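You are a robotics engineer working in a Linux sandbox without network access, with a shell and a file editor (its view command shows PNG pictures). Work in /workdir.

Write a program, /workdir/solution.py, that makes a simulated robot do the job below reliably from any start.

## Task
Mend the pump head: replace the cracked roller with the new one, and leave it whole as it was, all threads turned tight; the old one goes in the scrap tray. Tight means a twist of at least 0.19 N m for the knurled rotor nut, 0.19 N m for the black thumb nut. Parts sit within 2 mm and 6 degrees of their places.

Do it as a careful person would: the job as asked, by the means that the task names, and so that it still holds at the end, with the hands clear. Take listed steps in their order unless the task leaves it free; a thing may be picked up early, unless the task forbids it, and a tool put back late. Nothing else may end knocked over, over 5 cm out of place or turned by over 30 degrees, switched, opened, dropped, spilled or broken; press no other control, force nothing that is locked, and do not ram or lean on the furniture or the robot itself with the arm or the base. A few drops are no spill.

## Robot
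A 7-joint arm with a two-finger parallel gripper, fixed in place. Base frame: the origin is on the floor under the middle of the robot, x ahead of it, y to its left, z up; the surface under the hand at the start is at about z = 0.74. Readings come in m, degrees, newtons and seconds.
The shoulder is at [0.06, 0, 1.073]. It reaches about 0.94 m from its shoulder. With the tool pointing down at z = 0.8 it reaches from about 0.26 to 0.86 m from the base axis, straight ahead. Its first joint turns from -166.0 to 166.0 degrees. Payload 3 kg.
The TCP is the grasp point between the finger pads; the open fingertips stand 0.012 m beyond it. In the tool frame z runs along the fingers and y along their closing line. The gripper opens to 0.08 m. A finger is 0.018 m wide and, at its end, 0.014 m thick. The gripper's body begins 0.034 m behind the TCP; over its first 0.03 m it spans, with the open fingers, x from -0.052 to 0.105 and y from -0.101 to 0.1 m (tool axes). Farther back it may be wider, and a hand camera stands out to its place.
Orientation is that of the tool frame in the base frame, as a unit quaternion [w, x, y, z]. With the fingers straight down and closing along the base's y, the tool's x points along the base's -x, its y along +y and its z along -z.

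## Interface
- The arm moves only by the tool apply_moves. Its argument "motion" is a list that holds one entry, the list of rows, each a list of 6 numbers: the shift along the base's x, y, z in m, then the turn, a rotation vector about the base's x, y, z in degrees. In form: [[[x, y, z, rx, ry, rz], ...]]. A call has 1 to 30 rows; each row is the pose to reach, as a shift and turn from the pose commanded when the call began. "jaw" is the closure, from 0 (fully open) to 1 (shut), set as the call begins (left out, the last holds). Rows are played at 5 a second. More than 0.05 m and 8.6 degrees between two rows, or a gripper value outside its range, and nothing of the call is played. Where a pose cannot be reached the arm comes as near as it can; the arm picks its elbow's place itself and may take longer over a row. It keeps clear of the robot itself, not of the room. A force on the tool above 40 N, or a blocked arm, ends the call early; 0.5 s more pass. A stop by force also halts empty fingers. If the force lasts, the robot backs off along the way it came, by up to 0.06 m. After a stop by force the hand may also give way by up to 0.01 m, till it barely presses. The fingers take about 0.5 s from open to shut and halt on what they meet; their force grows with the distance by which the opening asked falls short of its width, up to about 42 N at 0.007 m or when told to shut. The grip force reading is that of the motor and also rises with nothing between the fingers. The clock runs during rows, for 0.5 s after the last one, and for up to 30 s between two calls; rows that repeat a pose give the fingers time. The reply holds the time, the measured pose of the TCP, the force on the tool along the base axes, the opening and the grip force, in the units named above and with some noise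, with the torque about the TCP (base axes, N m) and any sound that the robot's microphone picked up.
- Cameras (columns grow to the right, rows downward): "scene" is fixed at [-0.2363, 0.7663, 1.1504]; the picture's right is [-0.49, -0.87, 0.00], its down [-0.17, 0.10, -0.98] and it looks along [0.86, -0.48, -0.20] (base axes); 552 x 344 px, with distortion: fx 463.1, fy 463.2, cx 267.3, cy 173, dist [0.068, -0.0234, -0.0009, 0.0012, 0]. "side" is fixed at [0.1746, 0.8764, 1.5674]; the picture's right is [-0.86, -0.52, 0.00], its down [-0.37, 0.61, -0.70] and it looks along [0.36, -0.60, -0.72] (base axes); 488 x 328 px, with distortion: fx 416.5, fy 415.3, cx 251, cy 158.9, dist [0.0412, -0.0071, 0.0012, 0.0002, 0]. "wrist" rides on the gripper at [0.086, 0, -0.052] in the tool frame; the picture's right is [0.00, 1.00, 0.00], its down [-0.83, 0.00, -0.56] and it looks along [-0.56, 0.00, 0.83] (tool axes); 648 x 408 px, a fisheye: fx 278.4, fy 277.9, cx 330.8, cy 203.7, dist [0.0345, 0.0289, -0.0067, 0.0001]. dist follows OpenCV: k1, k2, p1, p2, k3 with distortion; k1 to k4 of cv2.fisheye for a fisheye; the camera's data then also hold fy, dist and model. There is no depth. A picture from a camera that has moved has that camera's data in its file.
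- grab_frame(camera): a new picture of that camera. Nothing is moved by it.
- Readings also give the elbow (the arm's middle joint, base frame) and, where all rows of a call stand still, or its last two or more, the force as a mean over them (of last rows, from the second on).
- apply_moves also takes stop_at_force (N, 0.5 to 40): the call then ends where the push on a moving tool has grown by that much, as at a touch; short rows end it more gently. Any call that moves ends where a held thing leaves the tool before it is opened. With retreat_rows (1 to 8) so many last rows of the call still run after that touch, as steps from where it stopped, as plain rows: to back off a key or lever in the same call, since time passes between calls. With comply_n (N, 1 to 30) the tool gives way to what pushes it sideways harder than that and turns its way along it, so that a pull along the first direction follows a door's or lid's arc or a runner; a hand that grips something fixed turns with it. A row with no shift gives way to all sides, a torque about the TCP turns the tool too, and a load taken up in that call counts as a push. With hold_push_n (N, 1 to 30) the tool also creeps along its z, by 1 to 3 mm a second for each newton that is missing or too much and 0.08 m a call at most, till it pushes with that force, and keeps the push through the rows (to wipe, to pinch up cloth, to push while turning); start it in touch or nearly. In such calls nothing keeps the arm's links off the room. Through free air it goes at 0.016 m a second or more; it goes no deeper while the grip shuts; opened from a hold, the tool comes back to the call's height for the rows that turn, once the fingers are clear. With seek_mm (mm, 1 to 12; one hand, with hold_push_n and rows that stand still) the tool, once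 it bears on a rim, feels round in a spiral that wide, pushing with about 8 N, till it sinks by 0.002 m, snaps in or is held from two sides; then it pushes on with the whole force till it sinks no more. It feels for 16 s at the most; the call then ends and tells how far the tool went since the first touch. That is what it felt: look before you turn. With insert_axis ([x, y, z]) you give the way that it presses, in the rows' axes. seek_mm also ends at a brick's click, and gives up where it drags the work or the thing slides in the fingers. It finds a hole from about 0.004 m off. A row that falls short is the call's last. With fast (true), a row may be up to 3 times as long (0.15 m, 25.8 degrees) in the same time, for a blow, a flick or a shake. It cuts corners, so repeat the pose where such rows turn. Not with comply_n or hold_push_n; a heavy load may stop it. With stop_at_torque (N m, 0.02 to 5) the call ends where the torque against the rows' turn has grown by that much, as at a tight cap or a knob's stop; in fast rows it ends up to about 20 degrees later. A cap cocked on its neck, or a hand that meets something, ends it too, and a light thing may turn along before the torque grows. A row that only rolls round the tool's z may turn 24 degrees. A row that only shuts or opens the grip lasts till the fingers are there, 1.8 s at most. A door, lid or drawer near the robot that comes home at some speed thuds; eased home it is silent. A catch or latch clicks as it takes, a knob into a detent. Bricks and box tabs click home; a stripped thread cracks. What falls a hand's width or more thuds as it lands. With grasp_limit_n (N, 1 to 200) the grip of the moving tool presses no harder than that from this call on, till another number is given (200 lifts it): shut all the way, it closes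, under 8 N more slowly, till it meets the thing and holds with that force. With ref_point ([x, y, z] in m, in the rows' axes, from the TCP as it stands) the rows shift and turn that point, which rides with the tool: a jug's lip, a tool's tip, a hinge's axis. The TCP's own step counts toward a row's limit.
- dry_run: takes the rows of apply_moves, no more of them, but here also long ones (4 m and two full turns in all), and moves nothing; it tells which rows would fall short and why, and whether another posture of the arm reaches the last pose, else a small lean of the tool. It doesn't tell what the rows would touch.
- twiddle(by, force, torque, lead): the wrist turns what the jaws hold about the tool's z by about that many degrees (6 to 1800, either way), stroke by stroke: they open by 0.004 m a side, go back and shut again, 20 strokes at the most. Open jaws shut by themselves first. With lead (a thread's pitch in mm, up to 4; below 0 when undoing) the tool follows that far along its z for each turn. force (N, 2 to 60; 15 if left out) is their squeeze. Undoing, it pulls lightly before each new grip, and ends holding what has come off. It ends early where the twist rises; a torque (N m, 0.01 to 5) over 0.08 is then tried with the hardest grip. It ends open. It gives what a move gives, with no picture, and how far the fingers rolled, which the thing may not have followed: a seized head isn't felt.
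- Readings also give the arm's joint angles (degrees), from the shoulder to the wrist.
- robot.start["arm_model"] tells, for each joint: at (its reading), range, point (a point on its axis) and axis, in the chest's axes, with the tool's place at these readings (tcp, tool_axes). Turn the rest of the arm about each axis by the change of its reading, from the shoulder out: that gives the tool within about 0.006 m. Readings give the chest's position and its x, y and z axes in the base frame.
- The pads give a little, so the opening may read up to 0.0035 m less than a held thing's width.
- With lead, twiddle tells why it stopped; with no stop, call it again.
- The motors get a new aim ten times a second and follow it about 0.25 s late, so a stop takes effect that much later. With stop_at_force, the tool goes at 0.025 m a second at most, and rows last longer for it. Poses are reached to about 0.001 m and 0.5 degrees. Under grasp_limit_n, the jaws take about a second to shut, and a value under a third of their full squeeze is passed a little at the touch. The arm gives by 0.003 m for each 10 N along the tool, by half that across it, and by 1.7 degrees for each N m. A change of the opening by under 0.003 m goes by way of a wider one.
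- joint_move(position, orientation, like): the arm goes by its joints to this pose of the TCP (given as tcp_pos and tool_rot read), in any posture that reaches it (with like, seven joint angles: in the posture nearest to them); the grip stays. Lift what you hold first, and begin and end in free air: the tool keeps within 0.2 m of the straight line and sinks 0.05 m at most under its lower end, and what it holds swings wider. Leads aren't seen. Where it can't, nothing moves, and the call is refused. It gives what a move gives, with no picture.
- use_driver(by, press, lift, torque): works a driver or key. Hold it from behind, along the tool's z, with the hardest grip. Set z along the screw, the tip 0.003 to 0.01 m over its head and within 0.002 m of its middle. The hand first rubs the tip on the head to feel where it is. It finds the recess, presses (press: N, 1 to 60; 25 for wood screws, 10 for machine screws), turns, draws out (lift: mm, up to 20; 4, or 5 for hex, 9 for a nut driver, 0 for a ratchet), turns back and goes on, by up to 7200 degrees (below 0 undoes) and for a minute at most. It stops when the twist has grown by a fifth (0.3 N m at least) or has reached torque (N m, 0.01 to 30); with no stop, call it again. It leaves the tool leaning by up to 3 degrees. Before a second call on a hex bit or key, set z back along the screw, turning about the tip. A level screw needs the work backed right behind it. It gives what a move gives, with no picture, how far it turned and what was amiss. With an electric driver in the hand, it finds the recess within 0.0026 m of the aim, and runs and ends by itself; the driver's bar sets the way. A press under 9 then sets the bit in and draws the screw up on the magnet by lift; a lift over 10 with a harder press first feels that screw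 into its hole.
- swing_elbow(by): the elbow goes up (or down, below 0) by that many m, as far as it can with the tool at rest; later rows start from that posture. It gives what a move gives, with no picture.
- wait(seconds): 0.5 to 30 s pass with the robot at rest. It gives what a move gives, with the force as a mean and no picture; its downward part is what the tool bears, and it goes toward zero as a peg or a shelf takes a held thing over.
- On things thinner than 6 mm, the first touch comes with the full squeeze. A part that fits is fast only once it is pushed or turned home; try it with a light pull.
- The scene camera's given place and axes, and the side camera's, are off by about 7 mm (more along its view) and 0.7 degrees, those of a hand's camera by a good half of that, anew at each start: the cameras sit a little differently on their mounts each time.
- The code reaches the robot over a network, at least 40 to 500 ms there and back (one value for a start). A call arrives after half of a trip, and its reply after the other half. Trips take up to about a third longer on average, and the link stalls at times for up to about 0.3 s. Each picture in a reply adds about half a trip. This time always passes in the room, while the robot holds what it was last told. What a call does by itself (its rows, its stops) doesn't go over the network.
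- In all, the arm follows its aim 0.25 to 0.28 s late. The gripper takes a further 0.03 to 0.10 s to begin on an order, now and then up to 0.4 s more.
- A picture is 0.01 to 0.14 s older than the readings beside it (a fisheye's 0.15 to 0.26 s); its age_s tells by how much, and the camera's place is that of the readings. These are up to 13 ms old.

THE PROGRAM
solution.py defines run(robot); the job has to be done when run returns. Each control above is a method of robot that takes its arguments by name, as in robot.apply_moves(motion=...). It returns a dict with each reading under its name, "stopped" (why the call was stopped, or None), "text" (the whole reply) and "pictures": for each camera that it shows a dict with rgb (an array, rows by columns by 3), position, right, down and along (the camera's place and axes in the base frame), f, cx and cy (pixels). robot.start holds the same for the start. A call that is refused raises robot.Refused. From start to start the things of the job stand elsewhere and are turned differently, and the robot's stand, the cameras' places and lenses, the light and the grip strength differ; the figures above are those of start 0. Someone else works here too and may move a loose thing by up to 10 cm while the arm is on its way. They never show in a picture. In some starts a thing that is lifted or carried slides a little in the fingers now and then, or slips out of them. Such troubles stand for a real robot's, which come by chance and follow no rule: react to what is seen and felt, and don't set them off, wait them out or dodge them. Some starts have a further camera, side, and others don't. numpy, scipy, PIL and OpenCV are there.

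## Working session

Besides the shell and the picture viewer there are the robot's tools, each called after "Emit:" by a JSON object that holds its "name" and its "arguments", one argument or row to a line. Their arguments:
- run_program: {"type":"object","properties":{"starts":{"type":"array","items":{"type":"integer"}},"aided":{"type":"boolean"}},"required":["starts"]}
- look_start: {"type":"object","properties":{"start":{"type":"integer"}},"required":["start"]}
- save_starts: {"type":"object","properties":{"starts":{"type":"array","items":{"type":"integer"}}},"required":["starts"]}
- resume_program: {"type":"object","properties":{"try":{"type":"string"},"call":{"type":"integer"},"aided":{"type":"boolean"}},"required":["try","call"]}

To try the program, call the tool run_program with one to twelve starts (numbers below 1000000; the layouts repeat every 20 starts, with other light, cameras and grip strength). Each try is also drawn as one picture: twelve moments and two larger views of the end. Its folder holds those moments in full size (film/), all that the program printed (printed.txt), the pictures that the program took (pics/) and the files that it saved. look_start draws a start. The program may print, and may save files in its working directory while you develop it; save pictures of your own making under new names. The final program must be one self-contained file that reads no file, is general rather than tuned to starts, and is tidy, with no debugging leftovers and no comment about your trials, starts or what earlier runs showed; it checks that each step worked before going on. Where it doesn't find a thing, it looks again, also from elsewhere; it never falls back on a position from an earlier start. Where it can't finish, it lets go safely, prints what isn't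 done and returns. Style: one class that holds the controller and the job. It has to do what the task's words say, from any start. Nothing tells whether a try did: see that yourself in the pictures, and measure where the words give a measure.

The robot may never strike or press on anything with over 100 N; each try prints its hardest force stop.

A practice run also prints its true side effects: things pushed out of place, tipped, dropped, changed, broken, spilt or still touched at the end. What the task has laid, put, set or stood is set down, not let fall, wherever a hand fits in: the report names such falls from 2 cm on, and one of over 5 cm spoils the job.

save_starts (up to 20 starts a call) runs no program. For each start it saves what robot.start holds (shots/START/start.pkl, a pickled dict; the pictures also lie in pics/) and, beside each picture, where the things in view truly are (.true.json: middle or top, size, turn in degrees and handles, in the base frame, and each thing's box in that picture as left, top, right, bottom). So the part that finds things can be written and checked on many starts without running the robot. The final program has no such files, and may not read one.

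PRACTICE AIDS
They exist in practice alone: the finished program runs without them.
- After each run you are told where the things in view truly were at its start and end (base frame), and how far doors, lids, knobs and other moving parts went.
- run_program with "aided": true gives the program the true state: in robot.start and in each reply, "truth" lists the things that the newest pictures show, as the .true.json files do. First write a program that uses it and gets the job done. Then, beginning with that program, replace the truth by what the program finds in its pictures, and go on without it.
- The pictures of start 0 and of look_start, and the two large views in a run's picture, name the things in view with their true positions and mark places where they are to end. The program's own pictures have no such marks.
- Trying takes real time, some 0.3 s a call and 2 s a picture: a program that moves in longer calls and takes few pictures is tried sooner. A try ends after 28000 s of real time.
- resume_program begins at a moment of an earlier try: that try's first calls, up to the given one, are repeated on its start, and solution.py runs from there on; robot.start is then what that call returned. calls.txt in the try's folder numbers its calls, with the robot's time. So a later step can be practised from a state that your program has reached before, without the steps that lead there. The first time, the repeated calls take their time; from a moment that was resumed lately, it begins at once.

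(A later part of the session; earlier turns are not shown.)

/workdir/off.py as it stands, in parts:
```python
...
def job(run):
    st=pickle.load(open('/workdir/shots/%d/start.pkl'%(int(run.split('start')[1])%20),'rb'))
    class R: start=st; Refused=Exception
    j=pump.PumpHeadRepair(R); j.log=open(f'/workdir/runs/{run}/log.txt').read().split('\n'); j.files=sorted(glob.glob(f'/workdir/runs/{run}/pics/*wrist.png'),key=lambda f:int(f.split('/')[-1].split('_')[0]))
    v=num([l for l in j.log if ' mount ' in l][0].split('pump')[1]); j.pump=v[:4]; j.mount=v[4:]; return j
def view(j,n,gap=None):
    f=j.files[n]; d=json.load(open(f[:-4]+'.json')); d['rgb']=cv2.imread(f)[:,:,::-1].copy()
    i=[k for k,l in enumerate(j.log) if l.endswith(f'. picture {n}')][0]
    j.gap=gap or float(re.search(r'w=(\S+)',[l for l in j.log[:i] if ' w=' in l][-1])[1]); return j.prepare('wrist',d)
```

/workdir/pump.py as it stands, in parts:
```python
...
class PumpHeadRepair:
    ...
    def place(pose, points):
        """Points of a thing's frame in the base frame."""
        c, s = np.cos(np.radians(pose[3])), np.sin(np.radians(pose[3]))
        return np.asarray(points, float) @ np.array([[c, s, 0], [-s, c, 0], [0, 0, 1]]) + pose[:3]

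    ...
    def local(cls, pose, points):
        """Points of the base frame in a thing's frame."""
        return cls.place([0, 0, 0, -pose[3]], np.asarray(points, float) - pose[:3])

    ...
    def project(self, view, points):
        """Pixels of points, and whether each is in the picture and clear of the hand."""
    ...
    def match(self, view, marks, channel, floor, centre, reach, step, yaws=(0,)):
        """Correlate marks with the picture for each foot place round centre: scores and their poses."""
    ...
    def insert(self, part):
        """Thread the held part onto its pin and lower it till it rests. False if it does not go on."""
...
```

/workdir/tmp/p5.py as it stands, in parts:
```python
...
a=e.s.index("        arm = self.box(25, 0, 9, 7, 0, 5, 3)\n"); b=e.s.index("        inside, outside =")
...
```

```bash
cd /workdir && cat off.py mkt.sh ed.py && cat tmp/e16.py
```

```text
"""Offline harness: a job object with the calibration of a logged run, and its pictures."""
import re,glob,json,pickle,cv2,importlib,numpy as np,pump
np.set_printoptions(precision=1,suppress=True,linewidth=200)
def num(s): return np.array([float(x) for x in re.findall(r'-?\d+\.?\d*',s)])
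def job(run):
    st=pickle.load(open('/workdir/shots/%d/start.pkl'%(int(run.split('start')[1])%20),'rb'))
    class R: start=st; Refused=Exception
    j=pump.PumpHeadRepair(R); j.log=open(f'/workdir/runs/{run}/log.txt').read().split('\n'); j.files=sorted(glob.glob(f'/workdir/runs/{run}/pics/*wrist.png'),key=lambda f:int(f.split('/')[-1].split('_')[0]))
    v=num([l for l in j.log if ' mount ' in l][0].split('pump')[1]); j.pump=v[:4]; j.mount=v[4:]; return j
def view(j,n,gap=None):
    f=j.files[n]; d=json.load(open(f[:-4]+'.json')); d['rgb']=cv2.imread(f)[:,:,::-1].copy()
    i=[k for k,l in enumerate(j.log) if l.endswith(f'. picture {n}')][0]
    j.gap=gap or float(re.search(r'w=(\S+)',[l for l in j.log[:i] if ' w=' in l][-1])[1]); return j.prepare('wrist',d)
#!/bin/bash
# solution.py = the program + a test body from stdin (job j)
cd /workdir
python3 - "$1" "$2" "$(cat)" <<'PY'
import sys,textwrap
s=open('pump.py').read()
i=s.index('def run(robot):')
open('solution.py','w').write(s[:i]+'def run(robot):\n    import sys,traceback; sys.path.insert(0,"/workdir"); import dev\n    j=dev.resume(PumpHeadRepair,robot,"%s",%s)\n    try:\n%s\n    except Exception: traceback.print_exc()\n'%(sys.argv[1],sys.argv[2],textwrap.indent(sys.argv[3],' '*8)))
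PY
import re
class E:
    def __init__(s,f='/workdir/pump.py'): s.f=f; s.s=open(f).read()
    def rep(s,a,b,n=1):
        assert s.s.count(a)==n,(s.s.count(a),a); s.s=s.s.replace(a,b)
    def span(s,name):
        m=re.search(r'^(    @\w+\n)?    def '+name+r'\(',s.s,re.M); assert m,name
        e=re.compile(r'^(    @\w+\n    def |    def |    # ---|def )',re.M).search(s.s,m.end()); return m.start(),e.start()
    def fn(s,name,text):
        a,b=s.span(name); s.s=s.s[:a]+(text.strip('\n')+'\n\n' if text.strip() else '')+s.s[b:]
    def after(s,name,text):
        a,b=s.span(name); s.s=s.s[:b]+text.strip('\n')+'\n\n'+s.s[b:]
    def save(s): compile(s.s,s.f,'exec'); open(s.f,'w').write(s.s)
import sys; sys.path.insert(0,'/workdir')
import off,cv2,numpy as np,re,glob
from multiprocessing import Pool
def one(f):
    run=f.split('/')[-2]; L=open(f).read().split('\n'); out=[]
    if not any('find_on_pump' in l for l in L): return out
    j=off.job(run)
    def pump_at(i): return off.num([x for x in L[:i] if re.search(r' pump \[',x)][-1].split('pump')[1])[:4]
    def views(i):
        ns=[(k,int(x.split()[-1])) for k,x in enumerate(L) if k>i and '. picture' in x][:3]; vs=[]
        for k,n in ns: j.pump=pump_at(k+4); vs.append(off.view(j,n))
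        return vs
    for i,l in enumerate(L):
        m=re.search(r'> find_on_pump (.*)',l)
        if not m: continue
        s=[k for k in range(i) if re.search(r'> (remove|install) ',L[k])][-1]
        s=next(k for k in range(s,i) if '> track_pump' in L[k])
        name=m[1].strip(); parts=[p for p in j.parts if p.name==name]
        cnt=sum(1 for k in range(i) if re.search(r'> (remove|install) '+name,L[k]))
        part=parts[{1:0,2:1,3:1,4:0}[cnt]] if len(parts)==2 else parts[0]
        for x in L[:i]:
            if re.search(r' cracked \[',x): j.old_roller.seat=off.num(x.split('cracked')[1]); j.new_roller.seat=j.old_roller.seat.copy()
        j.before=views(s); new=views(i); j.photograph=lambda:new
        r=j.find_on_pump(part)
        old=next(x for x in L[i:] if '< find_on_pump' in x).split('=')[1].split('cpu')[0]
        if r is not None or 'None' not in old: out.append(f"{run} {l.split()[0]} {name} old {old} new {r}")
        else: out.append('.')
    return out
with Pool(4) as p:
    res=sum(p.map(one,sorted(glob.glob('/workdir/runs/02[89]*/log.txt'))),[])
print(res.count('.'),'none'); print('\n'.join(r for r in res if r!='.'))
```

```bash
cd /workdir && awk '$1>=404 && $1<=455' runs/030_start150/log.txt | cut -c1-230
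```

```text
 404  657.9      . apply 5  [-25.2 -98.2 214.6] j7=-2 F=[-0.1 -0.4 -0.6] Mz=0.02 w=9.9   
 405  659.1      . wait  {'seconds': 0.6} [-25.3 -98.1 214.6] j7=-2 F=[ 0.2 -0.1  0.2] Mz=-0.04 w=9.9   [ 23  11  17 124  -4  46  -2]
 406  659.1      . picture 61
 406  659.1      < candidates rotor nut = ([492.4 358.4 739.3 314.9]) cpu 0.0
 406  659.1      < recognise = (rotor nut, [492.3 358.1 739.3 314.9]) cpu 0.3
 406  659.1      < stance rotor nut = (584.93, 0) cpu 0.1
 407  660.9      . apply 2 {'jaw': 0.55} [-25.1 -98.1 214.6] j7=-2 F=[-0.4  0.  -0.4] Mz=-0.01 w=36.1   
 408  667.5      . apply 30 {'stop_at_force': 4} [-24.4 -98.1  81.8] j7=3 F=[-0.4  0.9  0.7] Mz=-0.01 w=36.1   
 409  668.9      . apply 4 {'stop_at_force': 4} [-25.2 -97.4  73.2] j7=4 F=[-0.5 -0.6 -0.1] Mz=0.01 w=36.1   
 410  670.0      . wait  {'seconds': 0.6} [-25.2 -97.4  73.2] j7=3 F=[ 0.2 -0.3  0. ] Mz=0.01 w=36.1   [ 26  28  13 124 -12  29   3]
 411  670.0      . picture 62
 411  670.0      < recognise = (rotor nut, [492.2 357.8 740.3 314.9]) cpu 0.5
 411  670.0      < recognise = (rotor nut, [492.9 358.4 739.3 314.9]) cpu 0.3
 411  670.0     < approach rotor nut = (rotor nut, 584.93, 0) cpu 1.1
 411  670.0     T approach rotor nut rotor nut [-24.7 -96.9   0. ] err [ 0.9  0.4 -0.7] tilt 0
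 411  670.0     > grasp rotor nut [492.9 358.4 757.3] rot
 412  673.3      . apply 12 {'stop_at_force': 4} [-23.1 -97.4  45.5] j7=4 F=[-0.5 -0.1  0.7] Mz=-0.01 w=36.1 r 9: TOUCH  
 412  673.3     < grasp rotor nut = False cpu 0.0
 412  673.3     > approach rotor nut 3 postures ((584.93, 0))
 413  675.5      . apply 8  [-23.6 -99.  215.3] j7=-2 F=[0.7 0.7 0.4] Mz=0.02 w=36.1   
 414  676.5      . apply 2  [-24.7 -97.1 215.3] j7=-2 F=[-0.2  0.1 -0.2] Mz=0.01 w=36.1   
 415  677.6      . wait  {'seconds': 0.6} [-24.6 -97.1 215.3] j7=-2 F=[ 0.1 -0.2 -0.1] Mz=-0.01 w=36.1   [ 23  11  17 123  -4  46  -2]
 416  677.6      . picture 63
 416  677.6      < candidates rotor nut = ([492.9 358.4 739.3 314.9]) cpu 0.0
 416  677.6      < recognise = (rotor nut, [492.4 358.2 739.3 314.9]) cpu 0.2
 416  677.6      < stance rotor nut = (554.93, 0) cpu 0.1
 417  679.6      . apply 5 {'jaw': 0.55} [-25.3 -97.  214.3] j7=28 F=[ 0.4 -0.3 -0.6] Mz=-0.01 w=36.1   
 418  686.4      . apply 30 {'stop_at_force': 4} [-26.1 -96.4  85. ] j7=32 F=[ 0.8 -0.9  0.5] Mz=0.01 w=36.1 r 30: TOUCH  
 419  687.6      . wait  {'seconds': 0.6} [-26.1 -96.4  85. ] j7=32 F=[ 0.3 -0.1  0.1] Mz=0.02 w=36.1   [ 28  26  11 124 -10  30  32]
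 420  687.6      . picture 64
 420  687.6      < recognise = (rotor nut, [492.2 358.1 740.  314.9]) cpu 0.6
 420  687.6      < recognise = (lying, [491.  358.  739.3 371.7]) cpu 0.3
 420  687.6     < approach rotor nut = (lying, 554.93, 0) cpu 1.2
 420  687.6     T approach rotor nut lying [-25.7 -98.5   0. ] err [-1.   0.  -0.7] tilt 0
 420  687.6     > stand_up rotor nut lying ((584.93, 0))
 420  687.6      > fetch rotor nut [491.  358.  748.3] [371.7 461.7 551.7 641.7] ((584.93, 0))
 420  687.6       < stance rotor nut = (551.74, 0) cpu 0.0
 420  687.6       > free_spot rotor nut
 421  690.5        . apply 7  [-26.  -96.3 214.5] j7=28 F=[-0.2 -0.4 -0.6] Mz=0.02 w=36.1   
 422  692.7        . apply 7  [ 129.9 -224.9  216.5] j7=-26 F=[ 0.4  0.3 -0.9] Mz=-0.03 w=36.1   
 423  693.8        . wait  {'seconds': 0.6} [ 129.8 -224.9  216.5] j7=-26 F=[ 0.1  0.1 -0.2] Mz=0.02 w=36.1   [ 12  -2   7 140   0  42 -26]
 424  693.8        . picture 65
 424  693.8       < free_spot rotor nut = [621.   84.1 739.3 314.9] cpu 0.1
 425  696.0       . apply 7 {'jaw': np.float64(0.57)} [-24.7 -97.7 212. ] j7=31 F=[ 0.  -0.2  0.2] Mz=0.0 w=34.2   
 426  702.6       . apply 30 {'stop_at_force': 3} [-25.9 -99.3 124.9] j7=34 F=[ 0.4  0.1 -0.8] Mz=-0.01 w=34.2   
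 427  706.5       . apply 30 {'stop_at_force': 3} [-25.4 -98.6  84.8] j7=35 F=[-0.4 -0.9  1.3] Mz=0.03 w=34.2 r 16: TOUCH  
 428  707.4       . apply 2  [-25.5 -98.6  86. ] j7=35 F=[ 0.3 -0.1  0. ] Mz=0.01 w=34.2   
 428  707.4      < fetch rotor nut = False cpu 0.1
 428  707.4     < stand_up rotor nut = None cpu 0.2
 428  707.4     > approach rotor nut 3 postures ((584.93, 0), (551.74, 0))
 429  709.4      . apply 7  [-26.1 -98.3 215.9] j7=31 F=[-0.4  0.5 -0.3] Mz=0.04 w=34.2   
 430  711.2      . apply 6  [-25.6 -99.  215.3] j7=-1 F=[-0.5  0.   0.3] Mz=0.02 w=34.2   
 431  712.3      . wait  {'seconds': 0.6} [-25.6 -99.  215.3] j7=-1 F=[-0.1 -0.   0.2] Mz=0.03 w=34.2   [ 22  11  18 124  -5  46  -1]
 432  712.3      . picture 66
 432  712.3      < candidates rotor nut = ([492.5 358.  739.3 314.9]) cpu 0.0
 432  712.3      < recognise = (rotor nut, [492.4 358.  739.3 314.9]) cpu 0.2
 432  712.3      < stance rotor nut = (524.93, -8) cpu 0.1
 432  712.3      > free_spot rotor nut
 433  714.8       . apply 7  [ 130.9 -225.2  215.6] j7=-26 F=[-0.9 -0.4  0.1] Mz=-0.02 w=34.2   
 434  715.9       . wait  {'seconds': 0.6} [ 131.  -225.4  215.6] j7=-26 F=[ 0.   0.3 -0.1] Mz=0.01 w=34.2   [ 10  -2  10 140   0  42 -26]
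 435  715.9       . picture 67
 435  715.9      < free_spot rotor nut = [621.   84.1 739.3 314.9] cpu 0.1
 436  718.5      . apply 9 {'jaw': 0.55} [-24.3 -97.1 214.9] j7=67 F=[-1.1  0.2  0.8] Mz=-0.01 w=35.6   
 437  724.0      . apply 30 {'stop_at_force': 4} [-23.9 -98.8 109.1] j7=75 F=[-0.1  0.  -0.2] Mz=0.0 w=35.6 r 26: the force on the tool passed its limit at 40 N (the readings are from after the stop); the commanded pose is now the
 438  725.2      . wait  {'seconds': 0.6} [-23.7 -98.8 109.3] j7=75 F=[-0.5  0.1 -0.1] Mz=-0.02 w=35.6   [ 27  22  12 128 -25  28  75]
 439  725.2      . picture 68
 439  725.2      < recognise = (rotor nut, [492.3 357.9 739.5 314.9]) cpu 0.6
 439  725.2      < recognise = (rotor nut, [492.3 357.9 739.3 314.9]) cpu 0.3
 439  725.2     < approach rotor nut = (rotor nut, 524.93, -8) cpu 1.4
 439  725.2     T approach rotor nut rotor nut [-24.7 -97.7   0. ] err [ 0.3 -0.1 -0.7] tilt 0
 439  725.2     > grasp rotor nut [492.3 357.9 758.1] rot
 440  727.2      . apply 21 {'stop_at_force': 4} [-23.8 -98.5 108.4] j7=75 F=[-2.5 -2.7  3.2] Mz=0.21 w=35.6 r 2: TOUCH  
 440  727.2     < grasp rotor nut = False cpu 0.0
 440  727.2     > approach rotor nut 3 postures ((584.93, 0), (551.74, 0), (524.93, -8))
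 441  729.0      . apply 6  [-22.8 -99.3 214.5] j7=67 F=[-0.5  0.1  1.1] Mz=0.02 w=35.6   
 442  731.4      . apply 9  [-25.5 -98.2 214.9] j7=-1 F=[0.6 0.8 0.2] Mz=0.01 w=35.6   
 443  732.6      . wait  {'seconds': 0.6} [-25.5 -98.1 214.9] j7=-1 F=[-0.2  0.1 -0. ] Mz=-0.02 w=35.6   [ 17  11  24 124  -6  46  -1]
 444  732.6      . picture 69
 444  732.6      < candidates rotor nut = ([492.3 357.9 739.3 314.9]) cpu 0.0
 444  732.6      < recognise = (rotor nut, [492.3 358.2 739.3 314.9]) cpu 0.3
 444  732.6      < stance rotor nut = (584.93, -30) cpu 0.1
 444  732.6      > free_spot rotor nut
 445  735.0       . apply 7  [ 128.7 -224.5  217.4] j7=-26 F=[0.2 0.3 0.6] Mz=0.0 w=35.6   
 446  736.2       . wait  {'seconds': 0.6} [ 128.8 -224.6  217.5] j7=-26 F=[ 0.1 -0.1  0.1] Mz=-0.02 w=35.6   [  5  -2  15 140   1  42 -26]
 447  736.2       . picture 70
 447  736.2      < free_spot rotor nut = [621.   84.1 739.3 314.9] cpu 0.1
 448  738.3      . apply 7 {'jaw': 0.55} [-25.  -97.9 213.9] j7=-13 F=[-1.2  0.2  0.1] Mz=0.03 w=35.6   
 449  744.9      . apply 30 {'stop_at_force': 4} [-25.9 -97.4  80.6] j7=-12 F=[ 0.6  0.8 -0.5] Mz=0.0 w=35.6   
 450  746.3      . apply 4 {'stop_at_force': 4} [-25.9 -97.8  72.2] j7=-12 F=[-0.5  0.   0.2] Mz=0.04 w=35.6   
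 451  747.4      . wait  {'seconds': 0.6} [-25.9 -97.8  72.2] j7=-12 F=[-0.2  0.  -0. ] Mz=-0.01 w=35.6   [ 29  30  11 140   5 -19 -12]
 452  747.4      . picture 71
 452  747.4      < recognise = (rotor nut, [492.  358.1 740.5 314.9]) cpu 0.6
 452  747.4      < recognise = (rotor nut, [493.4 359.5 739.3 314.9]) cpu 0.3
 452  747.4     < approach rotor nut = (rotor nut, 584.93, -30) cpu 1.5
 452  747.4     T approach rotor nut rotor nut [-25.1 -95.8   0. ] err [ 1.4  1.5 -0.7] tilt 0
 452  747.4     > grasp rotor nut [493.4 359.5 760.3] rot
 453  751.5      . apply 12 {'stop_at_force': 4} [-25.6 -95.8  31.5] j7=-13 F=[-0.1 -0.9 -0.2] Mz=0.0 w=35.6   
 454  753.1      . apply 5 {'stop_at_force': 4} [-25.5 -95.2  20. ] j7=-13 F=[ 1.3 -0.1  0.2] Mz=-0.02 w=35.6   
 455  754.2      . apply 2 {'jaw': 1.0} [-25.3 -95.2  20. ] j7=-13 F=[ 0.2  0.1 -0.2] Mz=0.03 w=24.9   
 455  754.2     < grasp rotor nut = True cpu 0.0
 455  754.2     > park
 455  754.2      > carry [621.5  84.6 759.3] rot
```

```bash
cd /workdir && awk '$1>=530 && $1<=640' runs/030_start150/log.txt | grep -v '\. wait' | cut -c1-200
```

```text
 530  886.1    . apply 14 {'stop_at_force': 10} [ 22.2 -13.3 144.9] j7=-96 F=[0.1 0.2 0. ] Mz=-0.01 w=20.8   
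 530  886.1   < take_off cracked roller = True cpu 0.1
 530  886.1   > discard
 530  886.1    < stance cracked roller = (584.93, 0) cpu 0.0
 530  886.1    > carry [790.1 221.1 771.5] rot
 531  887.5     . apply 4  [ 22.5 -13.8 185.9] j7=-96 F=[-0.2 -0.2  0. ] Mz=-0.02 w=20.8   
 532  890.8     . apply 13  [ 58.4  -9.3 213.1] j7=-14 F=[-0.7 -0.5  0. ] Mz=-0.05 w=20.8   
 533  891.6     . apply 1  [ 58.5  -8.8 212.7] j7=-10 F=[-0.4 -0.9 -0.8] Mz=0.0 w=20.8   
 533  891.6     X DROP cracked roller [ 58.5  -8.8 212.7]
 534  893.6     . apply 6 {'jaw': 0.55} [ 58.   -8.4 213.3] j7=-10 F=[-0.   0.1 -0.1] Mz=0.01 w=36.2   
 535  894.7     . apply 2 {'jaw': 1.0} [ 58.   -8.4 213.3] j7=-10 F=[-0.2 -0.2  0.1] Mz=-0.01 w=0.1  ['heard: thud'] 
 535  894.7    ! carry InterruptedError('the cracked roller slipped out of the fingers')
 535  894.7   ! discard InterruptedError('the cracked roller slipped out of the fingers')
 535  894.7   > feel cracked roller
 535  894.7    > track_pump
 536  896.1     . apply 3  [  0.5  -1.1 215.2] j7=-9 F=[ 0.2 -0.5 -0.2] Mz=-0.04 w=0.1   
 538  897.2     . picture 85
 538  897.2    < track_pump = view cpu 0.0
 538  897.2    pump [578.9 409.4 739.3 314.9]
 539  900.5    . apply 13 {'jaw': 0.88} [ 22.6 -14.  214. ] j7=-96 F=[ 0.2  0.4 -0.1] Mz=-0.02 w=9.8   
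 540  902.7    . apply 8  [ 22.6 -14.6 153.1] j7=-95 F=[-0.5  0.4 -0.2] Mz=0.01 w=9.8   
 541  903.9    . apply 3 {'stop_at_force': 5} [ 23.5 -12.6 153. ] j7=-95 F=[0.  0.2 0.1] Mz=0.0 w=9.8   
 542  905.0    . apply 3 {'stop_at_force': 5} [ 22.2 -13.3 153.4] j7=-95 F=[ 0.6 -1.2 -0.2] Mz=0.02 w=9.8   
 543  908.2    . apply 13 {'stop_at_force': 5} [ 21.7 -12.2 119.1] j7=-95 F=[ 0.  -1.3  0.5] Mz=-0.04 w=9.8   
 544  910.2    . apply 7 {'stop_at_force': 4} [ 21.5 -12.6 111.8] j7=-95 F=[-1.1 -0.2  0. ] Mz=-0.01 w=9.8   
 545  912.0    . apply 6  [ 20.7 -12.1 214.5] j7=-95 F=[-0.3 -0.2 -0.4] Mz=-0.01 w=9.8   
 545  912.0   < feel cracked roller = None cpu 0.1
 545  912.0   > retrieve cracked roller
 545  912.0    > find_on_pump cracked roller
 545  912.0     > track_pump
 546  915.1      . apply 13  [ -0.9  -0.3 214.8] j7=-8 F=[-0.2  0.7 -0.7] Mz=-0.03 w=9.8   
 548  916.3      . picture 86
 548  916.3     < track_pump = view cpu 0.0
 548  916.3     pump [578.9 409.4 739.3 314.9]
 549  917.8     . apply 4  [ 95.7  -1.3 240.2] j7=-17 F=[ 0.2 -0.4  0.5] Mz=0.0 w=9.8   
 551  919.0     . picture 87
 552  921.2     . apply 7  [-96.4  -0.4 242.5] j7=0 F=[ 1.  -0.3 -0.1] Mz=0.01 w=9.8   
 554  922.3     . picture 88
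 554  922.3    < find_on_pump cracked roller = None cpu 0.6
 554  922.3    > pick_up cracked roller 2 postures
 554  922.3     > approach cracked roller 2 postures ()
 555  924.8      . apply 6  [ 58.6  -9.5 214.5] j7=-14 F=[ 0.3 -0.3 -0.2] Mz=0.02 w=9.8   
 557  926.1      . picture 89
 557  926.1      < candidates cracked roller = () cpu 0.0
 558  927.2      . apply 2  [ 58.1  -9.3 214.6] j7=-14 F=[-0.1 -0.8 -0.6] Mz=-0.02 w=9.8   
 560  928.3      . picture 90
 560  928.3      < candidates cracked roller = ([763.9 242.4 739.3 314.9]) cpu 0.0
 560  928.3      < recognise = None cpu 0.2
 561  931.1      . apply 9  [  -0.4 -241.7  327.5] j7=-8 F=[0.2 1.  0.8] Mz=0.02 w=9.8   
 563  932.2      . picture 91
 563  932.2      < candidates cracked roller = ([371.9 821.9 739.3 314.9], [767.9 232.4 739.3 449.9]) cpu 0.7
 563  932.2      < candidates cracked roller = ([371.9 821.9 739.3 314.9]) cpu 0.0
 563  932.2      < candidates cracked roller = ([766.4 233.9 739.3 359.9]) cpu 0.0
 564  935.1      . apply 7  [ 200.4 -220.3  329.2] j7=-31 F=[0.  0.6 0. ] Mz=-0.05 w=9.8   
 566  936.2      . picture 92
 566  936.2      < candidates cracked roller = ([374.9 817.4 739.3 314.9], [785.9 199.4 739.3 374.9], [773.9 229.4 739.3 449.9]) cpu 0.8
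 566  936.2      < candidates cracked roller = ([374.9 818.9 739.3 314.9]) cpu 0.0
 566  936.2      < candidates cracked roller = ([785.9 197.9 739.3 359.9]) cpu 0.0
 566  936.2      < candidates cracked roller = ([773.9 227.9 739.3 449.9]) cpu 0.0
 567  939.9      . apply 7  [180.  -20.6 331. ] j7=-26 F=[-0.6  0.2  0.3] Mz=-0.01 w=9.8   
 569  941.1      . picture 93
 569  941.1      < candidates cracked roller = ([787.4 208.4 739.3 479.9], [773.9 236.9 739.3 314.9], [493.4 278.9 739.3 434.9]) cpu 0.7
 569  941.1      < candidates cracked roller = ([787.4 208.4 739.3 479.9]) cpu 0.0
 569  941.1      < candidates cracked roller = ([776.9 233.9 739.3 359.9]) cpu 0.0
 569  941.1      < candidates cracked roller = () cpu 0.0
 570  944.0      . apply 8  [  33.9 -153.8  214.6] j7=-13 F=[-0.1 -0.3  0.1] Mz=0.02 w=9.8   
 572  945.2      . picture 94
 572  945.2      < candidates cracked roller = () cpu 0.0
 573  947.3      . apply 7  [ -0.9 -19.8 330.2] j7=-9 F=[ 0.6 -0.1 -0.4] Mz=0.04 w=9.8   
 575  948.5      . picture 95
 575  948.5      < candidates cracked roller = ([767.9 239.9 739.3 314.9], [782.9 211.4 739.3 359.9]) cpu 0.6
 575  948.5      < candidates cracked roller = ([767.9 239.9 739.3 314.9]) cpu 0.0
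 575  948.5      < candidates cracked roller = ([782.9 211.4 739.3 359.9]) cpu 0.0
 576  951.2      . apply 7  [-199.5  -20.4  330.7] j7=10 F=[-1.5 -0.1  0.3] Mz=-0.02 w=9.8   
 578  952.4      . picture 96
 578  952.4      < candidates cracked roller = ([758.9 248.9 739.3 314.9]) cpu 0.7
 578  952.4      < candidates cracked roller = ([763.4 239.9 739.3 314.9]) cpu 0.0
 579  955.1      . apply 7  [-240.9 -220.7  330.6] j7=20 F=[ 0.5 -0.5  0.7] Mz=0.0 w=9.8   
 581  956.3      . picture 97
 581  956.3      < candidates cracked roller = ([743.9 244.4 739.3 314.9]) cpu 0.6
 581  956.3      < candidates cracked roller = ([745.4 242.9 739.3 314.9]) cpu 0.0
 581  956.3     < approach cracked roller = None cpu 4.6
 581  956.3    < pick_up cracked roller = False cpu 4.6
 581  956.3    > find_by_pump cracked roller
 581  956.3     > track_pump
 582  959.9      . apply 11  [  0.5   1.5 215.5] j7=-10 F=[ 0.4  0.4 -0.3] Mz=0.02 w=9.8   
 584  961.0      . picture 98
 584  961.0     < track_pump = view cpu 0.0
 584  961.0     pump [578.9 409.4 739.3 314.9]
 585  962.5     . apply 4  [ 94.5   0.4 240.3] j7=-19 F=[-0.1 -0.4  0.5] Mz=0.01 w=9.8   
 587  963.7     . picture 99
 588  965.8     . apply 7  [-95.1   0.5 241.6] j7=-1 F=[ 0.1  0.6 -0.4] Mz=0.0 w=9.8   
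 590  966.9     . picture 100
 590  966.9    < find_by_pump cracked roller = [460.1 358.6 748.3] cpu 0.1
 590  966.9    T find_by_pump cracked roller  [ -48. -120.    9.] err [-164.9  530.6  737.3] tilt 90
 590  966.9    > fetch cracked roller [460.1 358.6 748.3] arr ()
 590  966.9     < stance cracked roller = (569.93, -30) cpu 0.0
 590  966.9     > free_spot cracked roller
 591  970.0      . apply 11  [ 130.8 -226.   214. ] j7=-25 F=[ 1.2 -0.4 -0.4] Mz=-0.01 w=9.8   
 593  971.2      . picture 101
 593  971.2     < free_spot cracked roller = [587.   50.2 739.3 314.9] cpu 0.1
 594  973.4     . apply 7 {'jaw': np.float64(0.5)} [ -51.1 -120.7  214.8] j7=49 F=[ 0.4  0.6 -0.6] Mz=-0.02 w=40.0   
 595  980.0     . apply 30 {'stop_at_force': 3} [ -48.1 -119.4  126.8] j7=104 F=[ 0.4 -0.1 -0.4] Mz=0.0 w=40.0   
 596  986.6     . apply 30 {'stop_at_force': 3} [ -48.8 -119.9   39.6] j7=111 F=[-0.5  0.9 -0.2] Mz=-0.03 w=40.0   
 597  989.4     . apply 11 {'stop_at_force': 3} [ -50.6 -119.8   15.8] j7=108 F=[-0.7  0.7  1.4] Mz=-0.01 w=40.0 r 11: TOUCH  
 598  990.4     . apply 2  [ -50.5 -119.9   16.9] j7=108 F=[-0.7 -0.2 -0.7] Mz=0.02 w=40.0   
 599  991.5     . apply 2 {'jaw': 1.0} [ -50.5 -119.9   17. ] j7=108 F=[-0.   0.2  0.1] Mz=0.01 w=21.2   
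 600  993.5     . apply 7 {'stop_at_force': 8} [ -50.2 -119.9   32.1] j7=107 F=[-0.3 -0.5 -0.6] Mz=-0.03 w=21.2   
 600  993.5     < stance cracked roller = (449.93, -30) cpu 0.0
 600  993.5     > park 449.93
 600  993.5      > carry [587.   50.4 766.3] rot
 601  996.7       . apply 13  [ -51.6 -119.8  203.4] j7=68 F=[-0.6 -0.3  0. ] Mz=0.01 w=21.2   
 602 1001.1       . apply 19  [ 259.2 -248.    73.8] j7=119 F=[-0.2 -0.6  0.5] Mz=0.0 w=21.2   
 602 1001.1      < carry = None cpu 0.0
 602 1001.1      > put_down [587.   50.4 766.3]
 603 1003.9       . apply 11 {'stop_at_force': 4} [ 260.3 -247.    36.3] j7=106 F=[-0.1  1.6  0.1] Mz=0.02 w=21.2   
 604 1007.4       . apply 21 {'stop_at_force': 3} [ 260.9 -247.7   17. ] j7=104 F=[-1.3  0.3  0.8] Mz=0.0 w=21.2 r 15: TOUCH  
 605 1008.4       . apply 2 {'jaw': 0.6} [ 260.9 -247.7   17. ] j7=104 F=[-0.   0.1  0.3] Mz=0.01 w=32.0   
 605 1008.4      < put_down = True cpu 0.0
 605 1008.4     < park = None cpu 0.0
 605 1008.4    < fetch cracked roller = True cpu 0.2
 605 1008.4    > pick_up cracked roller 2 postures
 605 1008.4     > approach cracked roller 2 postures ()
 606 1010.8      . apply 9  [ 258.9 -247.3  215.6] j7=105 F=[ 0.4 -0.4  0.2] Mz=-0.01 w=32.0   
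 607 1015.2      . apply 19  [ 260.6 -247.7  215.7] j7=-45 F=[0.4 0.4 0.5] Mz=0.01 w=32.0   
 608 1017.9       . apply 11  [ -2.4 -58.1 329.6] j7=-12 F=[ 0.  -0.5 -0.2] Mz=0.0 w=32.0   
 609 1019.5       . joint   [  0.3 -60.2 330.1] j7=-0 F=[0.6 1.  0.1] Mz=-0.01 w=32.0   [ 40   9  -2 107   0  64   0]
 609 1019.5      < untwist = True cpu 0.0
 610 1022.3      . apply 11  [ 261.1 -248.3  215.1] j7=-41 F=[-0.2  0.5  0.2] Mz=0.03 w=32.0   
 612 1023.5      . picture 102
 612 1023.5      < candidates cracked roller = () cpu 0.0
 613 1024.5      . apply 2  [ 261.  -248.2  215.2] j7=-41 F=[-0.1 -0.  -0.2] Mz=0.04 w=32.0   
 615 1025.7      . picture 103
 615 1025.7      < candidates cracked roller = () cpu 0.0
 616 1028.4      . apply 10  [  -0.9 -239.7  329.4] j7=-10 F=[ 0.5 -0.1 -0.7] Mz=-0.03 w=32.0   
 618 1029.6      . picture 104
 618 1029.6      < candidates cracked roller = ([371.9 820.4 739.3 314.9], [766.4 233.9 739.3 359.9]) cpu 0.8
 618 1029.6      < candidates cracked roller = ([371.9 821.9 739.3 314.9]) cpu 0.0
 618 1029.6      < candidates cracked roller = ([766.4 233.9 739.3 359.9]) cpu 0.0
 619 1032.6      . apply 7  [ 199.7 -219.6  327.9] j7=-31 F=[0.3 0.2 0.6] Mz=0.01 w=32.0   
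 621 1033.8      . picture 105
 621 1033.8      < candidates cracked roller = ([374.9 818.9 739.3 314.9], [785.9 199.4 739.3 374.9], [773.9 229.4 739.3 449.9]) cpu 0.7
 621 1033.8      < candidates cracked roller = ([374.9 818.9 739.3 314.9]) cpu 0.0
 621 1033.8      < candidates cracked roller = ([785.9 197.9 739.3 359.9]) cpu 0.0
 621 1033.8      < candidates cracked roller = ([773.9 227.9 739.3 449.9]) cpu 0.0
 622 1036.6      . apply 7  [180.9 -19.2 330.8] j7=-24 F=[-0.2  0.4  0.3] Mz=0.02 w=32.0   
 624 1037.8      . picture 106
 624 1037.8      < candidates cracked roller = ([776.9 233.9 739.3 359.9], [788.9 205.4 739.3 374.9]) cpu 0.7
 624 1037.8      < candidates cracked roller = ([776.9 233.9 739.3 359.9]) cpu 0.0
 624 1037.8      < candidates cracked roller = ([787.4 208.4 739.3 479.9]) cpu 0.0
 625 1040.5      . apply 7  [  0.2 -19.3 331.5] j7=-7 F=[-0.6  0.2  0.4] Mz=-0.01 w=32.0   
 627 1041.7      . picture 107
 627 1041.7      < candidates cracked roller = ([767.9 239.9 739.3 314.9], [782.9 211.4 739.3 479.9]) cpu 0.8
 627 1041.7      < candidates cracked roller = ([767.9 239.9 739.3 314.9]) cpu 0.0
 627 1041.7      < candidates cracked roller = ([782.9 211.4 739.3 359.9]) cpu 0.0
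 628 1044.6      . apply 7  [-198.5  -18.7  330.5] j7=12 F=[ 0.2 -0.1  0.2] Mz=0.0 w=32.0   
 630 1045.7      . picture 108
 630 1045.7      < candidates cracked roller = ([758.9 248.9 739.3 314.9]) cpu 0.7
 630 1045.7      < candidates cracked roller = ([763.4 239.9 739.3 314.9]) cpu 0.0
 631 1048.5      . apply 7  [-241.9 -219.9  330.9] j7=19 F=[ 0.9 -0.3 -0.3] Mz=0.04 w=32.0   
 633 1049.7      . picture 109
 633 1049.7      < candidates cracked roller = ([743.9 242.9 739.3 314.9]) cpu 0.6
 633 1049.7      < candidates cracked roller = ([745.4 242.9 739.3 314.9]) cpu 0.0
 633 1049.7     < approach cracked roller = None cpu 4.6
 633 1049.7    < pick_up cracked roller = False cpu 4.6
 633 1049.7   ! retrieve RuntimeError('the cracked roller is lost or lies where the fingers cannot get at it')
 633 1049.7  ! remove RuntimeError('the cracked roller is lost or lies where the fingers cannot get at it')
 633 1049.7  > withdraw
 634 1051.4   . apply 2  [-241.3 -220.5  331.8] j7=19 F=[-0.1 -0.5 -0.1] Mz=-0.03 w=32.0   
 634 1051.4  < withdraw = None cpu 0.0
```

```bash
cd /workdir && for r in 153 145; do echo == $r; n=$(grep 'X DROP' runs/030_start$r/log.txt | tail -1 | awk '{print $1}'); awk -v n=$n '$1>=n' runs/030_start$r/log.txt | grep -vE '\. (wait|apply)|track_pump| pump \[' | cut -c1-170 | head -70; done
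```

```text
== 153
 380  619.8     X DROP rotor nut [ -5.2 -23.7 162.7]
 382  623.0    ! carry InterruptedError('the rotor nut slipped out of the fingers')
 382  623.0   ! park InterruptedError('the rotor nut slipped out of the fingers')
 382  623.0   > feel rotor nut
 386  626.5     . picture 57
 391  634.9   < feel rotor nut = None cpu 0.1
 391  634.9   > retrieve rotor nut
 391  634.9    > find_on_pump rotor nut
 394  637.0      . picture 58
 397  639.6     . picture 59
 400  643.0     . picture 60
 400  643.0    < find_on_pump rotor nut = None cpu 0.6
 400  643.0    > pick_up rotor nut 3 postures
 400  643.0     > approach rotor nut 3 postures ()
 403  646.3      . picture 61
 403  646.3      < candidates rotor nut = () cpu 0.0
 406  648.5      . picture 62
 406  648.5      < candidates rotor nut = ([706.3 439.8 739.4 389.7]) cpu 0.1
 406  648.5      < recognise = (inverted, [709.8 443.5 739.4 389.7]) cpu 0.3
 406  648.5      < stance rotor nut = (389.69, 10) cpu 0.1
 406  648.5      > free_spot rotor nut
 409  652.2       . picture 63
 409  652.2      < free_spot rotor nut = [459.8 212.1 739.4 314.7] cpu 0.1
 415  667.2      . picture 64
 415  667.2      < recognise = None cpu 0.6
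 415  667.2      < recognise = None cpu 0.2
 420  677.0      . picture 65
 420  677.0      < candidates rotor nut = ([403.3 715.4 739.4 464.7], [401.8 613.4 739.4 434.7]) cpu 1.0
 420  677.0      < candidates rotor nut = ([403.3 715.4 739.4 464.7]) cpu 0.0
 420  677.0      < candidates rotor nut = ([401.8 613.4 739.4 434.7]) cpu 0.0
 423  681.2      . picture 66
 423  681.2      < candidates rotor nut = ([416.8 611.9 739.4 479.7], [404.8 715.4 739.4 479.7], [448.3 641.9 739.4 314.7]) cpu 1.1
 423  681.2      < candidates rotor nut = ([415.3 611.9 739.4 479.7]) cpu 0.0
 423  681.2      < candidates rotor nut = ([404.8 716.9 739.4 479.7]) cpu 0.0
 423  681.2      < candidates rotor nut = ([439.3 632.9 739.4 314.7]) cpu 0.0
 426  685.6      . picture 67
 426  685.6      < candidates rotor nut = ([418.3 613.4 739.4 479.7], [407.8 715.4 739.4 479.7], [449.8 643.4 739.4 314.7], [470.8 665.9 739.4 314.7]) cpu 1.0
 426  685.6      < candidates rotor nut = ([418.3 613.4 739.4 479.7]) cpu 0.0
 426  685.6      < candidates rotor nut = ([407.8 715.4 739.4 479.7]) cpu 0.0
 426  685.6      < candidates rotor nut = ([448.3 641.9 739.4 314.7]) cpu 0.0
 426  685.6      < candidates rotor nut = ([469.3 662.9 739.4 314.7]) cpu 0.0
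 426  685.6      < candidates rotor nut = ([685.3  64.4 739.4 344.7]) cpu 0.0
 429  689.8      . picture 68
 429  689.8      < candidates rotor nut = ([569.8 416.9 739.4 374.7], [404.8 719.9 739.4 419.7], [637.3  86.9 739.4 329.7], [730.3 256.4 739.4 434.7]) cpu 1.0
 429  689.8      < candidates rotor nut = ([565.3 413.9 739.4 389.7]) cpu 0.0
 429  689.8      < candidates rotor nut = ([404.8 718.4 739.4 419.7]) cpu 0.0
 429  689.8      < candidates rotor nut = ([637.3  86.9 739.4 329.7]) cpu 0.0
 429  689.8      < candidates rotor nut = () cpu 0.0
 429  689.8      < candidates rotor nut = ([407.8 619.4 739.4 434.7]) cpu 0.0
 432  694.0      . picture 69
 432  694.0      < candidates rotor nut = () cpu 0.0
 435  698.1      . picture 70
 435  698.1      < candidates rotor nut = ([403.3 725.9 739.4 434.7], [637.3  91.4 739.4 359.7], [622.3 124.4 739.4 329.7]) cpu 1.2
 435  698.1      < candidates rotor nut = ([403.3 724.4 739.4 419.7]) cpu 0.0
 435  698.1      < candidates rotor nut = ([632.8  92.9 739.4 329.7]) cpu 0.0
 435  698.1      < candidates rotor nut = ([622.3 124.4 739.4 329.7]) cpu 0.0
 438  702.5      . picture 71
 438  702.5      < candidates rotor nut = ([836.8 272.9 739.4 389.7]) cpu 1.3
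 438  702.5      < candidates rotor nut = ([835.3 274.4 739.4 389.7]) cpu 0.0
 438  702.5     < approach rotor nut = None cpu 8.4
 438  702.5    < pick_up rotor nut = False cpu 8.4
 438  702.5    > find_by_pump rotor nut
 441  707.8      . picture 72
 444  710.4     . picture 73
 447  713.6     . picture 74
 447  713.6    < find_by_pump rotor nut = None cpu 0.1
 447  713.6    > pick_up rotor nut 3 postures
 447  713.6     > approach rotor nut 3 postures ()
 450  716.3      . picture 75
 450  716.3      < candidates rotor nut = () cpu 0.0
== 145
 578 1025.8     X DROP new roller [ -1.2  -3.5 173.4]
 580 1029.3    ! carry InterruptedError('the new roller slipped out of the fingers')
 580 1029.3   ! insert InterruptedError('the new roller slipped out of the fingers')
 580 1029.3   > feel new roller
 584 1035.3     . picture 94
 589 1048.7   < feel new roller = None cpu 0.1
 589 1048.7   > retrieve new roller
 589 1048.7    > find_on_pump new roller
 592 1053.5      . picture 95
 595 1056.8     . picture 96
 598 1060.7     . picture 97
 598 1060.7    < find_on_pump new roller = None cpu 0.6
 598 1060.7    > pick_up new roller 2 postures
 598 1060.7     > approach new roller 2 postures ()
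 601 1064.3      . picture 98
 601 1064.3      < candidates new roller = () cpu 0.0
 604 1067.1      . picture 99
 604 1067.1      < candidates new roller = ([624.8 303.2 739.3 419.5], [513.8 346.7 739.3 314.5], [606.8 510.2 739.3 359.5], [570.8 336.2 739.3 449.5]) cpu 0.1
 604 1067.1      < recognise = None cpu 0.2
 604 1067.1      < recognise = (new roller, [513.4 346.2 739.3 314.5]) cpu 0.3
 604 1067.1      < stance new roller = (404.54, 20) cpu 0.1
 604 1067.1      > free_spot new roller
 607 1071.7       . picture 100
 607 1071.7      < free_spot new roller = [549.9 190.3 739.3 314.5] cpu 0.1
 613 1088.0      . picture 101
 613 1088.0      < recognise = (new roller, [513.2 346.5 740.7 314.5]) cpu 0.5
 613 1088.0      < recognise = None cpu 0.2
 613 1088.0      < recognise = None cpu 0.2
 618 1099.1      . picture 102
 618 1099.1      < candidates new roller = ([622.1 295.7 739.3 404.5], [514.1 348.2 739.3 344.5], [649.1 262.7 739.3 359.5], [580.1 519.2 739.3 344.5]) cpu 0.8
 618 1099.1      < candidates new roller = ([623.6 294.2 739.3 449.5]) cpu 0.0
 618 1099.1      < candidates new roller = () cpu 0.0
 618 1099.1      < candidates new roller = ([647.6 267.2 739.3 389.5]) cpu 0.0
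 618 1099.1      < candidates new roller = () cpu 0.0
 618 1099.1      < candidates new roller = () cpu 0.0
 618 1099.1      < candidates new roller = () cpu 0.0
 618 1099.1      < candidates new roller = ([638.6 546.2 739.3 479.5]) cpu 0.0
 618 1099.1      < candidates new roller = ([335.6 763.7 739.3 344.5]) cpu 0.0
 618 1099.1      < candidates new roller = () cpu 0.0
 621 1103.6      . picture 103
 621 1103.6      < candidates new roller = ([514.1 346.7 739.3 314.5]) cpu 0.0
 621 1103.6      < recognise = (new roller, [513.3 346.3 739.3 314.5]) cpu 0.2
 621 1103.6      < stance new roller = (404.54, 20) cpu 0.1
 621 1103.6      > free_spot new roller
 624 1107.3       . picture 104
 624 1107.3      < free_spot new roller = [549.9 190.3 739.3 314.5] cpu 0.1
 630 1123.4      . picture 105
 630 1123.4      < recognise = (new roller, [513.1 346.1 740.  314.5]) cpu 0.4
 630 1123.4      < recognise = None cpu 0.2
 635 1134.4      . picture 106
 635 1134.4      < candidates new roller = () cpu 0.0
 638 1139.4      . picture 107
 638 1139.4      < candidates new roller = ([655.1 258.2 739.3 389.5], [515.6 351.2 739.3 449.5], [337.1 762.2 739.3 344.5], [623.6 291.2 739.3 419.5]) cpu 0.9
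 638 1139.4      < candidates new roller = ([650.6 262.7 739.3 344.5]) cpu 0.0
 638 1139.4      < candidates new roller = () cpu 0.0
 638 1139.4      < candidates new roller = ([337.1 762.2 739.3 344.5]) cpu 0.0
 638 1139.4      < candidates new roller = ([629.6 289.7 739.3 449.5]) cpu 0.0
 638 1139.4      < candidates new roller = ([596.6 576.2 739.3 344.5]) cpu 0.0
 638 1139.4      < candidates new roller = ([457.1 498.2 739.3 359.5]) cpu 0.0
 638 1139.4      < candidates new roller = ([640.1 457.7 739.3 314.5]) cpu 0.0
 641 1144.3      . picture 108
 641 1144.3      < candidates new roller = ([512.6 346.7 739.3 314.5]) cpu 0.0
 641 1144.3      < recognise = (new roller, [513.3 346.3 739.3 314.5]) cpu 0.2
 641 1144.3      < stance new roller = (404.54, 20) cpu 0.1
 641 1144.3      > free_spot new roller
 644 1148.0       . picture 109
 644 1148.0      < free_spot new roller = [549.9 190.3 739.3 314.5] cpu 0.1
 650 1164.1      . picture 110
 650 1164.1      < recognise = (new roller, [513.2 346.2 739.7 314.5]) cpu 0.6
 650 1164.1      < recognise = None cpu 0.2
```

```bash
cd /workdir && ls tmp/*.py && cat > tmp/e17.py <<'P'
import sys; sys.path.insert(0,'/workdir')
import off,cv2,numpy as np
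j=off.job('030_start153')
ims=[]
for n in (65,66,70):
    v=off.view(j,n); p,_=j.project(v,j.place(j.pump,[[-34,-249,6]])); x,y=p[0].astype(int)
    ims.append(cv2.resize(v['rgb'][max(y-40,0):y+40,max(x-50,0):x+50],None,fx=5,fy=5,interpolation=cv2.INTER_CUBIC))
    for po in j.rotor_nut.postures:
        s,ps=j.match(v,po.marks,j.rotor_nut.channel,j.rotor_nut.floor,j.place(j.pump,[-34,-249,0]),12,1.5,np.arange(0,po.period or 1,15))
        print(n,po.lying,s.max().round(2),j.local(j.pump,ps.reshape(-1,4)[s.argmax()][:3]))
cv2.imwrite('tmp/a.png',np.hstack(ims).clip(0,255).astype(np.uint8)[:,:,::-1])
P
python3 tmp/e17.py; grep -E 'free_spot .*=' runs/030_start153/log.txt | head
```

```text
tmp/chk31.py
tmp/e1.py
tmp/e10.py
tmp/e11.py
tmp/e12.py
tmp/e13.py
tmp/e14.py
tmp/e15.py
tmp/e16.py
tmp/e2.py
tmp/e3.py
tmp/e5.py
tmp/e6.py
tmp/e7.py
tmp/e8.py
tmp/e9.py
tmp/keep.py
tmp/p1.py
tmp/p2.py
tmp/p3.py
tmp/p4.py
tmp/p5.py
tmp/p6.py
tmp/p7.py
tmp/p8.py
tmp/p9.py
65 False 0.94 [ -37.2 -250.1    0. ]
65 False 0.94 [ -37.2 -250.1    0. ]
65 True 0.74 [ -29.8 -255.4    0. ]
66 False 0.87 [ -37.2 -250.1    0. ]
66 False 0.87 [ -37.2 -250.1    0. ]
66 True 0.72 [ -23.4 -253.3    0. ]
70 False 0.0 [ -34. -266.    0.]
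70 False 0.0 [ -34. -266.    0.]
70 True 0.0 [ -34. -266.    0.]
  57   71.8   < free_spot thumb nut = [416.2 155.  739.4 315.1] cpu 0.1
 137  200.5      < free_spot thumb nut = [417.8 156.2 739.4 315.3] cpu 0.1
 171  265.7   < free_spot thumb nut = [468.3 106.2 739.4 315.3] cpu 0.1
 238  387.9   < free_spot spacer = [518.7  56.3 739.4 315.3] cpu 0.1
 264  425.4   < free_spot spacer = [563.3   5.1 739.4 314.7] cpu 0.1
 293  470.7   < free_spot cover = [324.3 275.1 739.4 314.7] cpu 0.1
 320  510.4   < free_spot rotor nut = [459.8 212.1 739.4 314.7] cpu 0.1
 409  652.2      < free_spot rotor nut = [459.8 212.1 739.4 314.7] cpu 0.1Traceback (most recent call last):
  File "/workdir/tmp/e17.py", line 11, in <module>
    cv2.imwrite('tmp/a.png',np.hstack(ims).clip(0,255).astype(np.uint8)[:,:,::-1])
                            ~~~~~~~~~^^^^^
    return _nx.concatenate(arrs, 1, dtype=dtype, casting=casting)
           ~~~~~~~~~~~~~~~^^^^^^^^^^^^^^^^^^^^^^^^^^^^^^^^^^^^^^^
ValueError: all the input array dimensions except for the concatenation axis must match exactly, but along dimension 0, the array at index 0 has size 400 and the array at index 2 has size 1930
```

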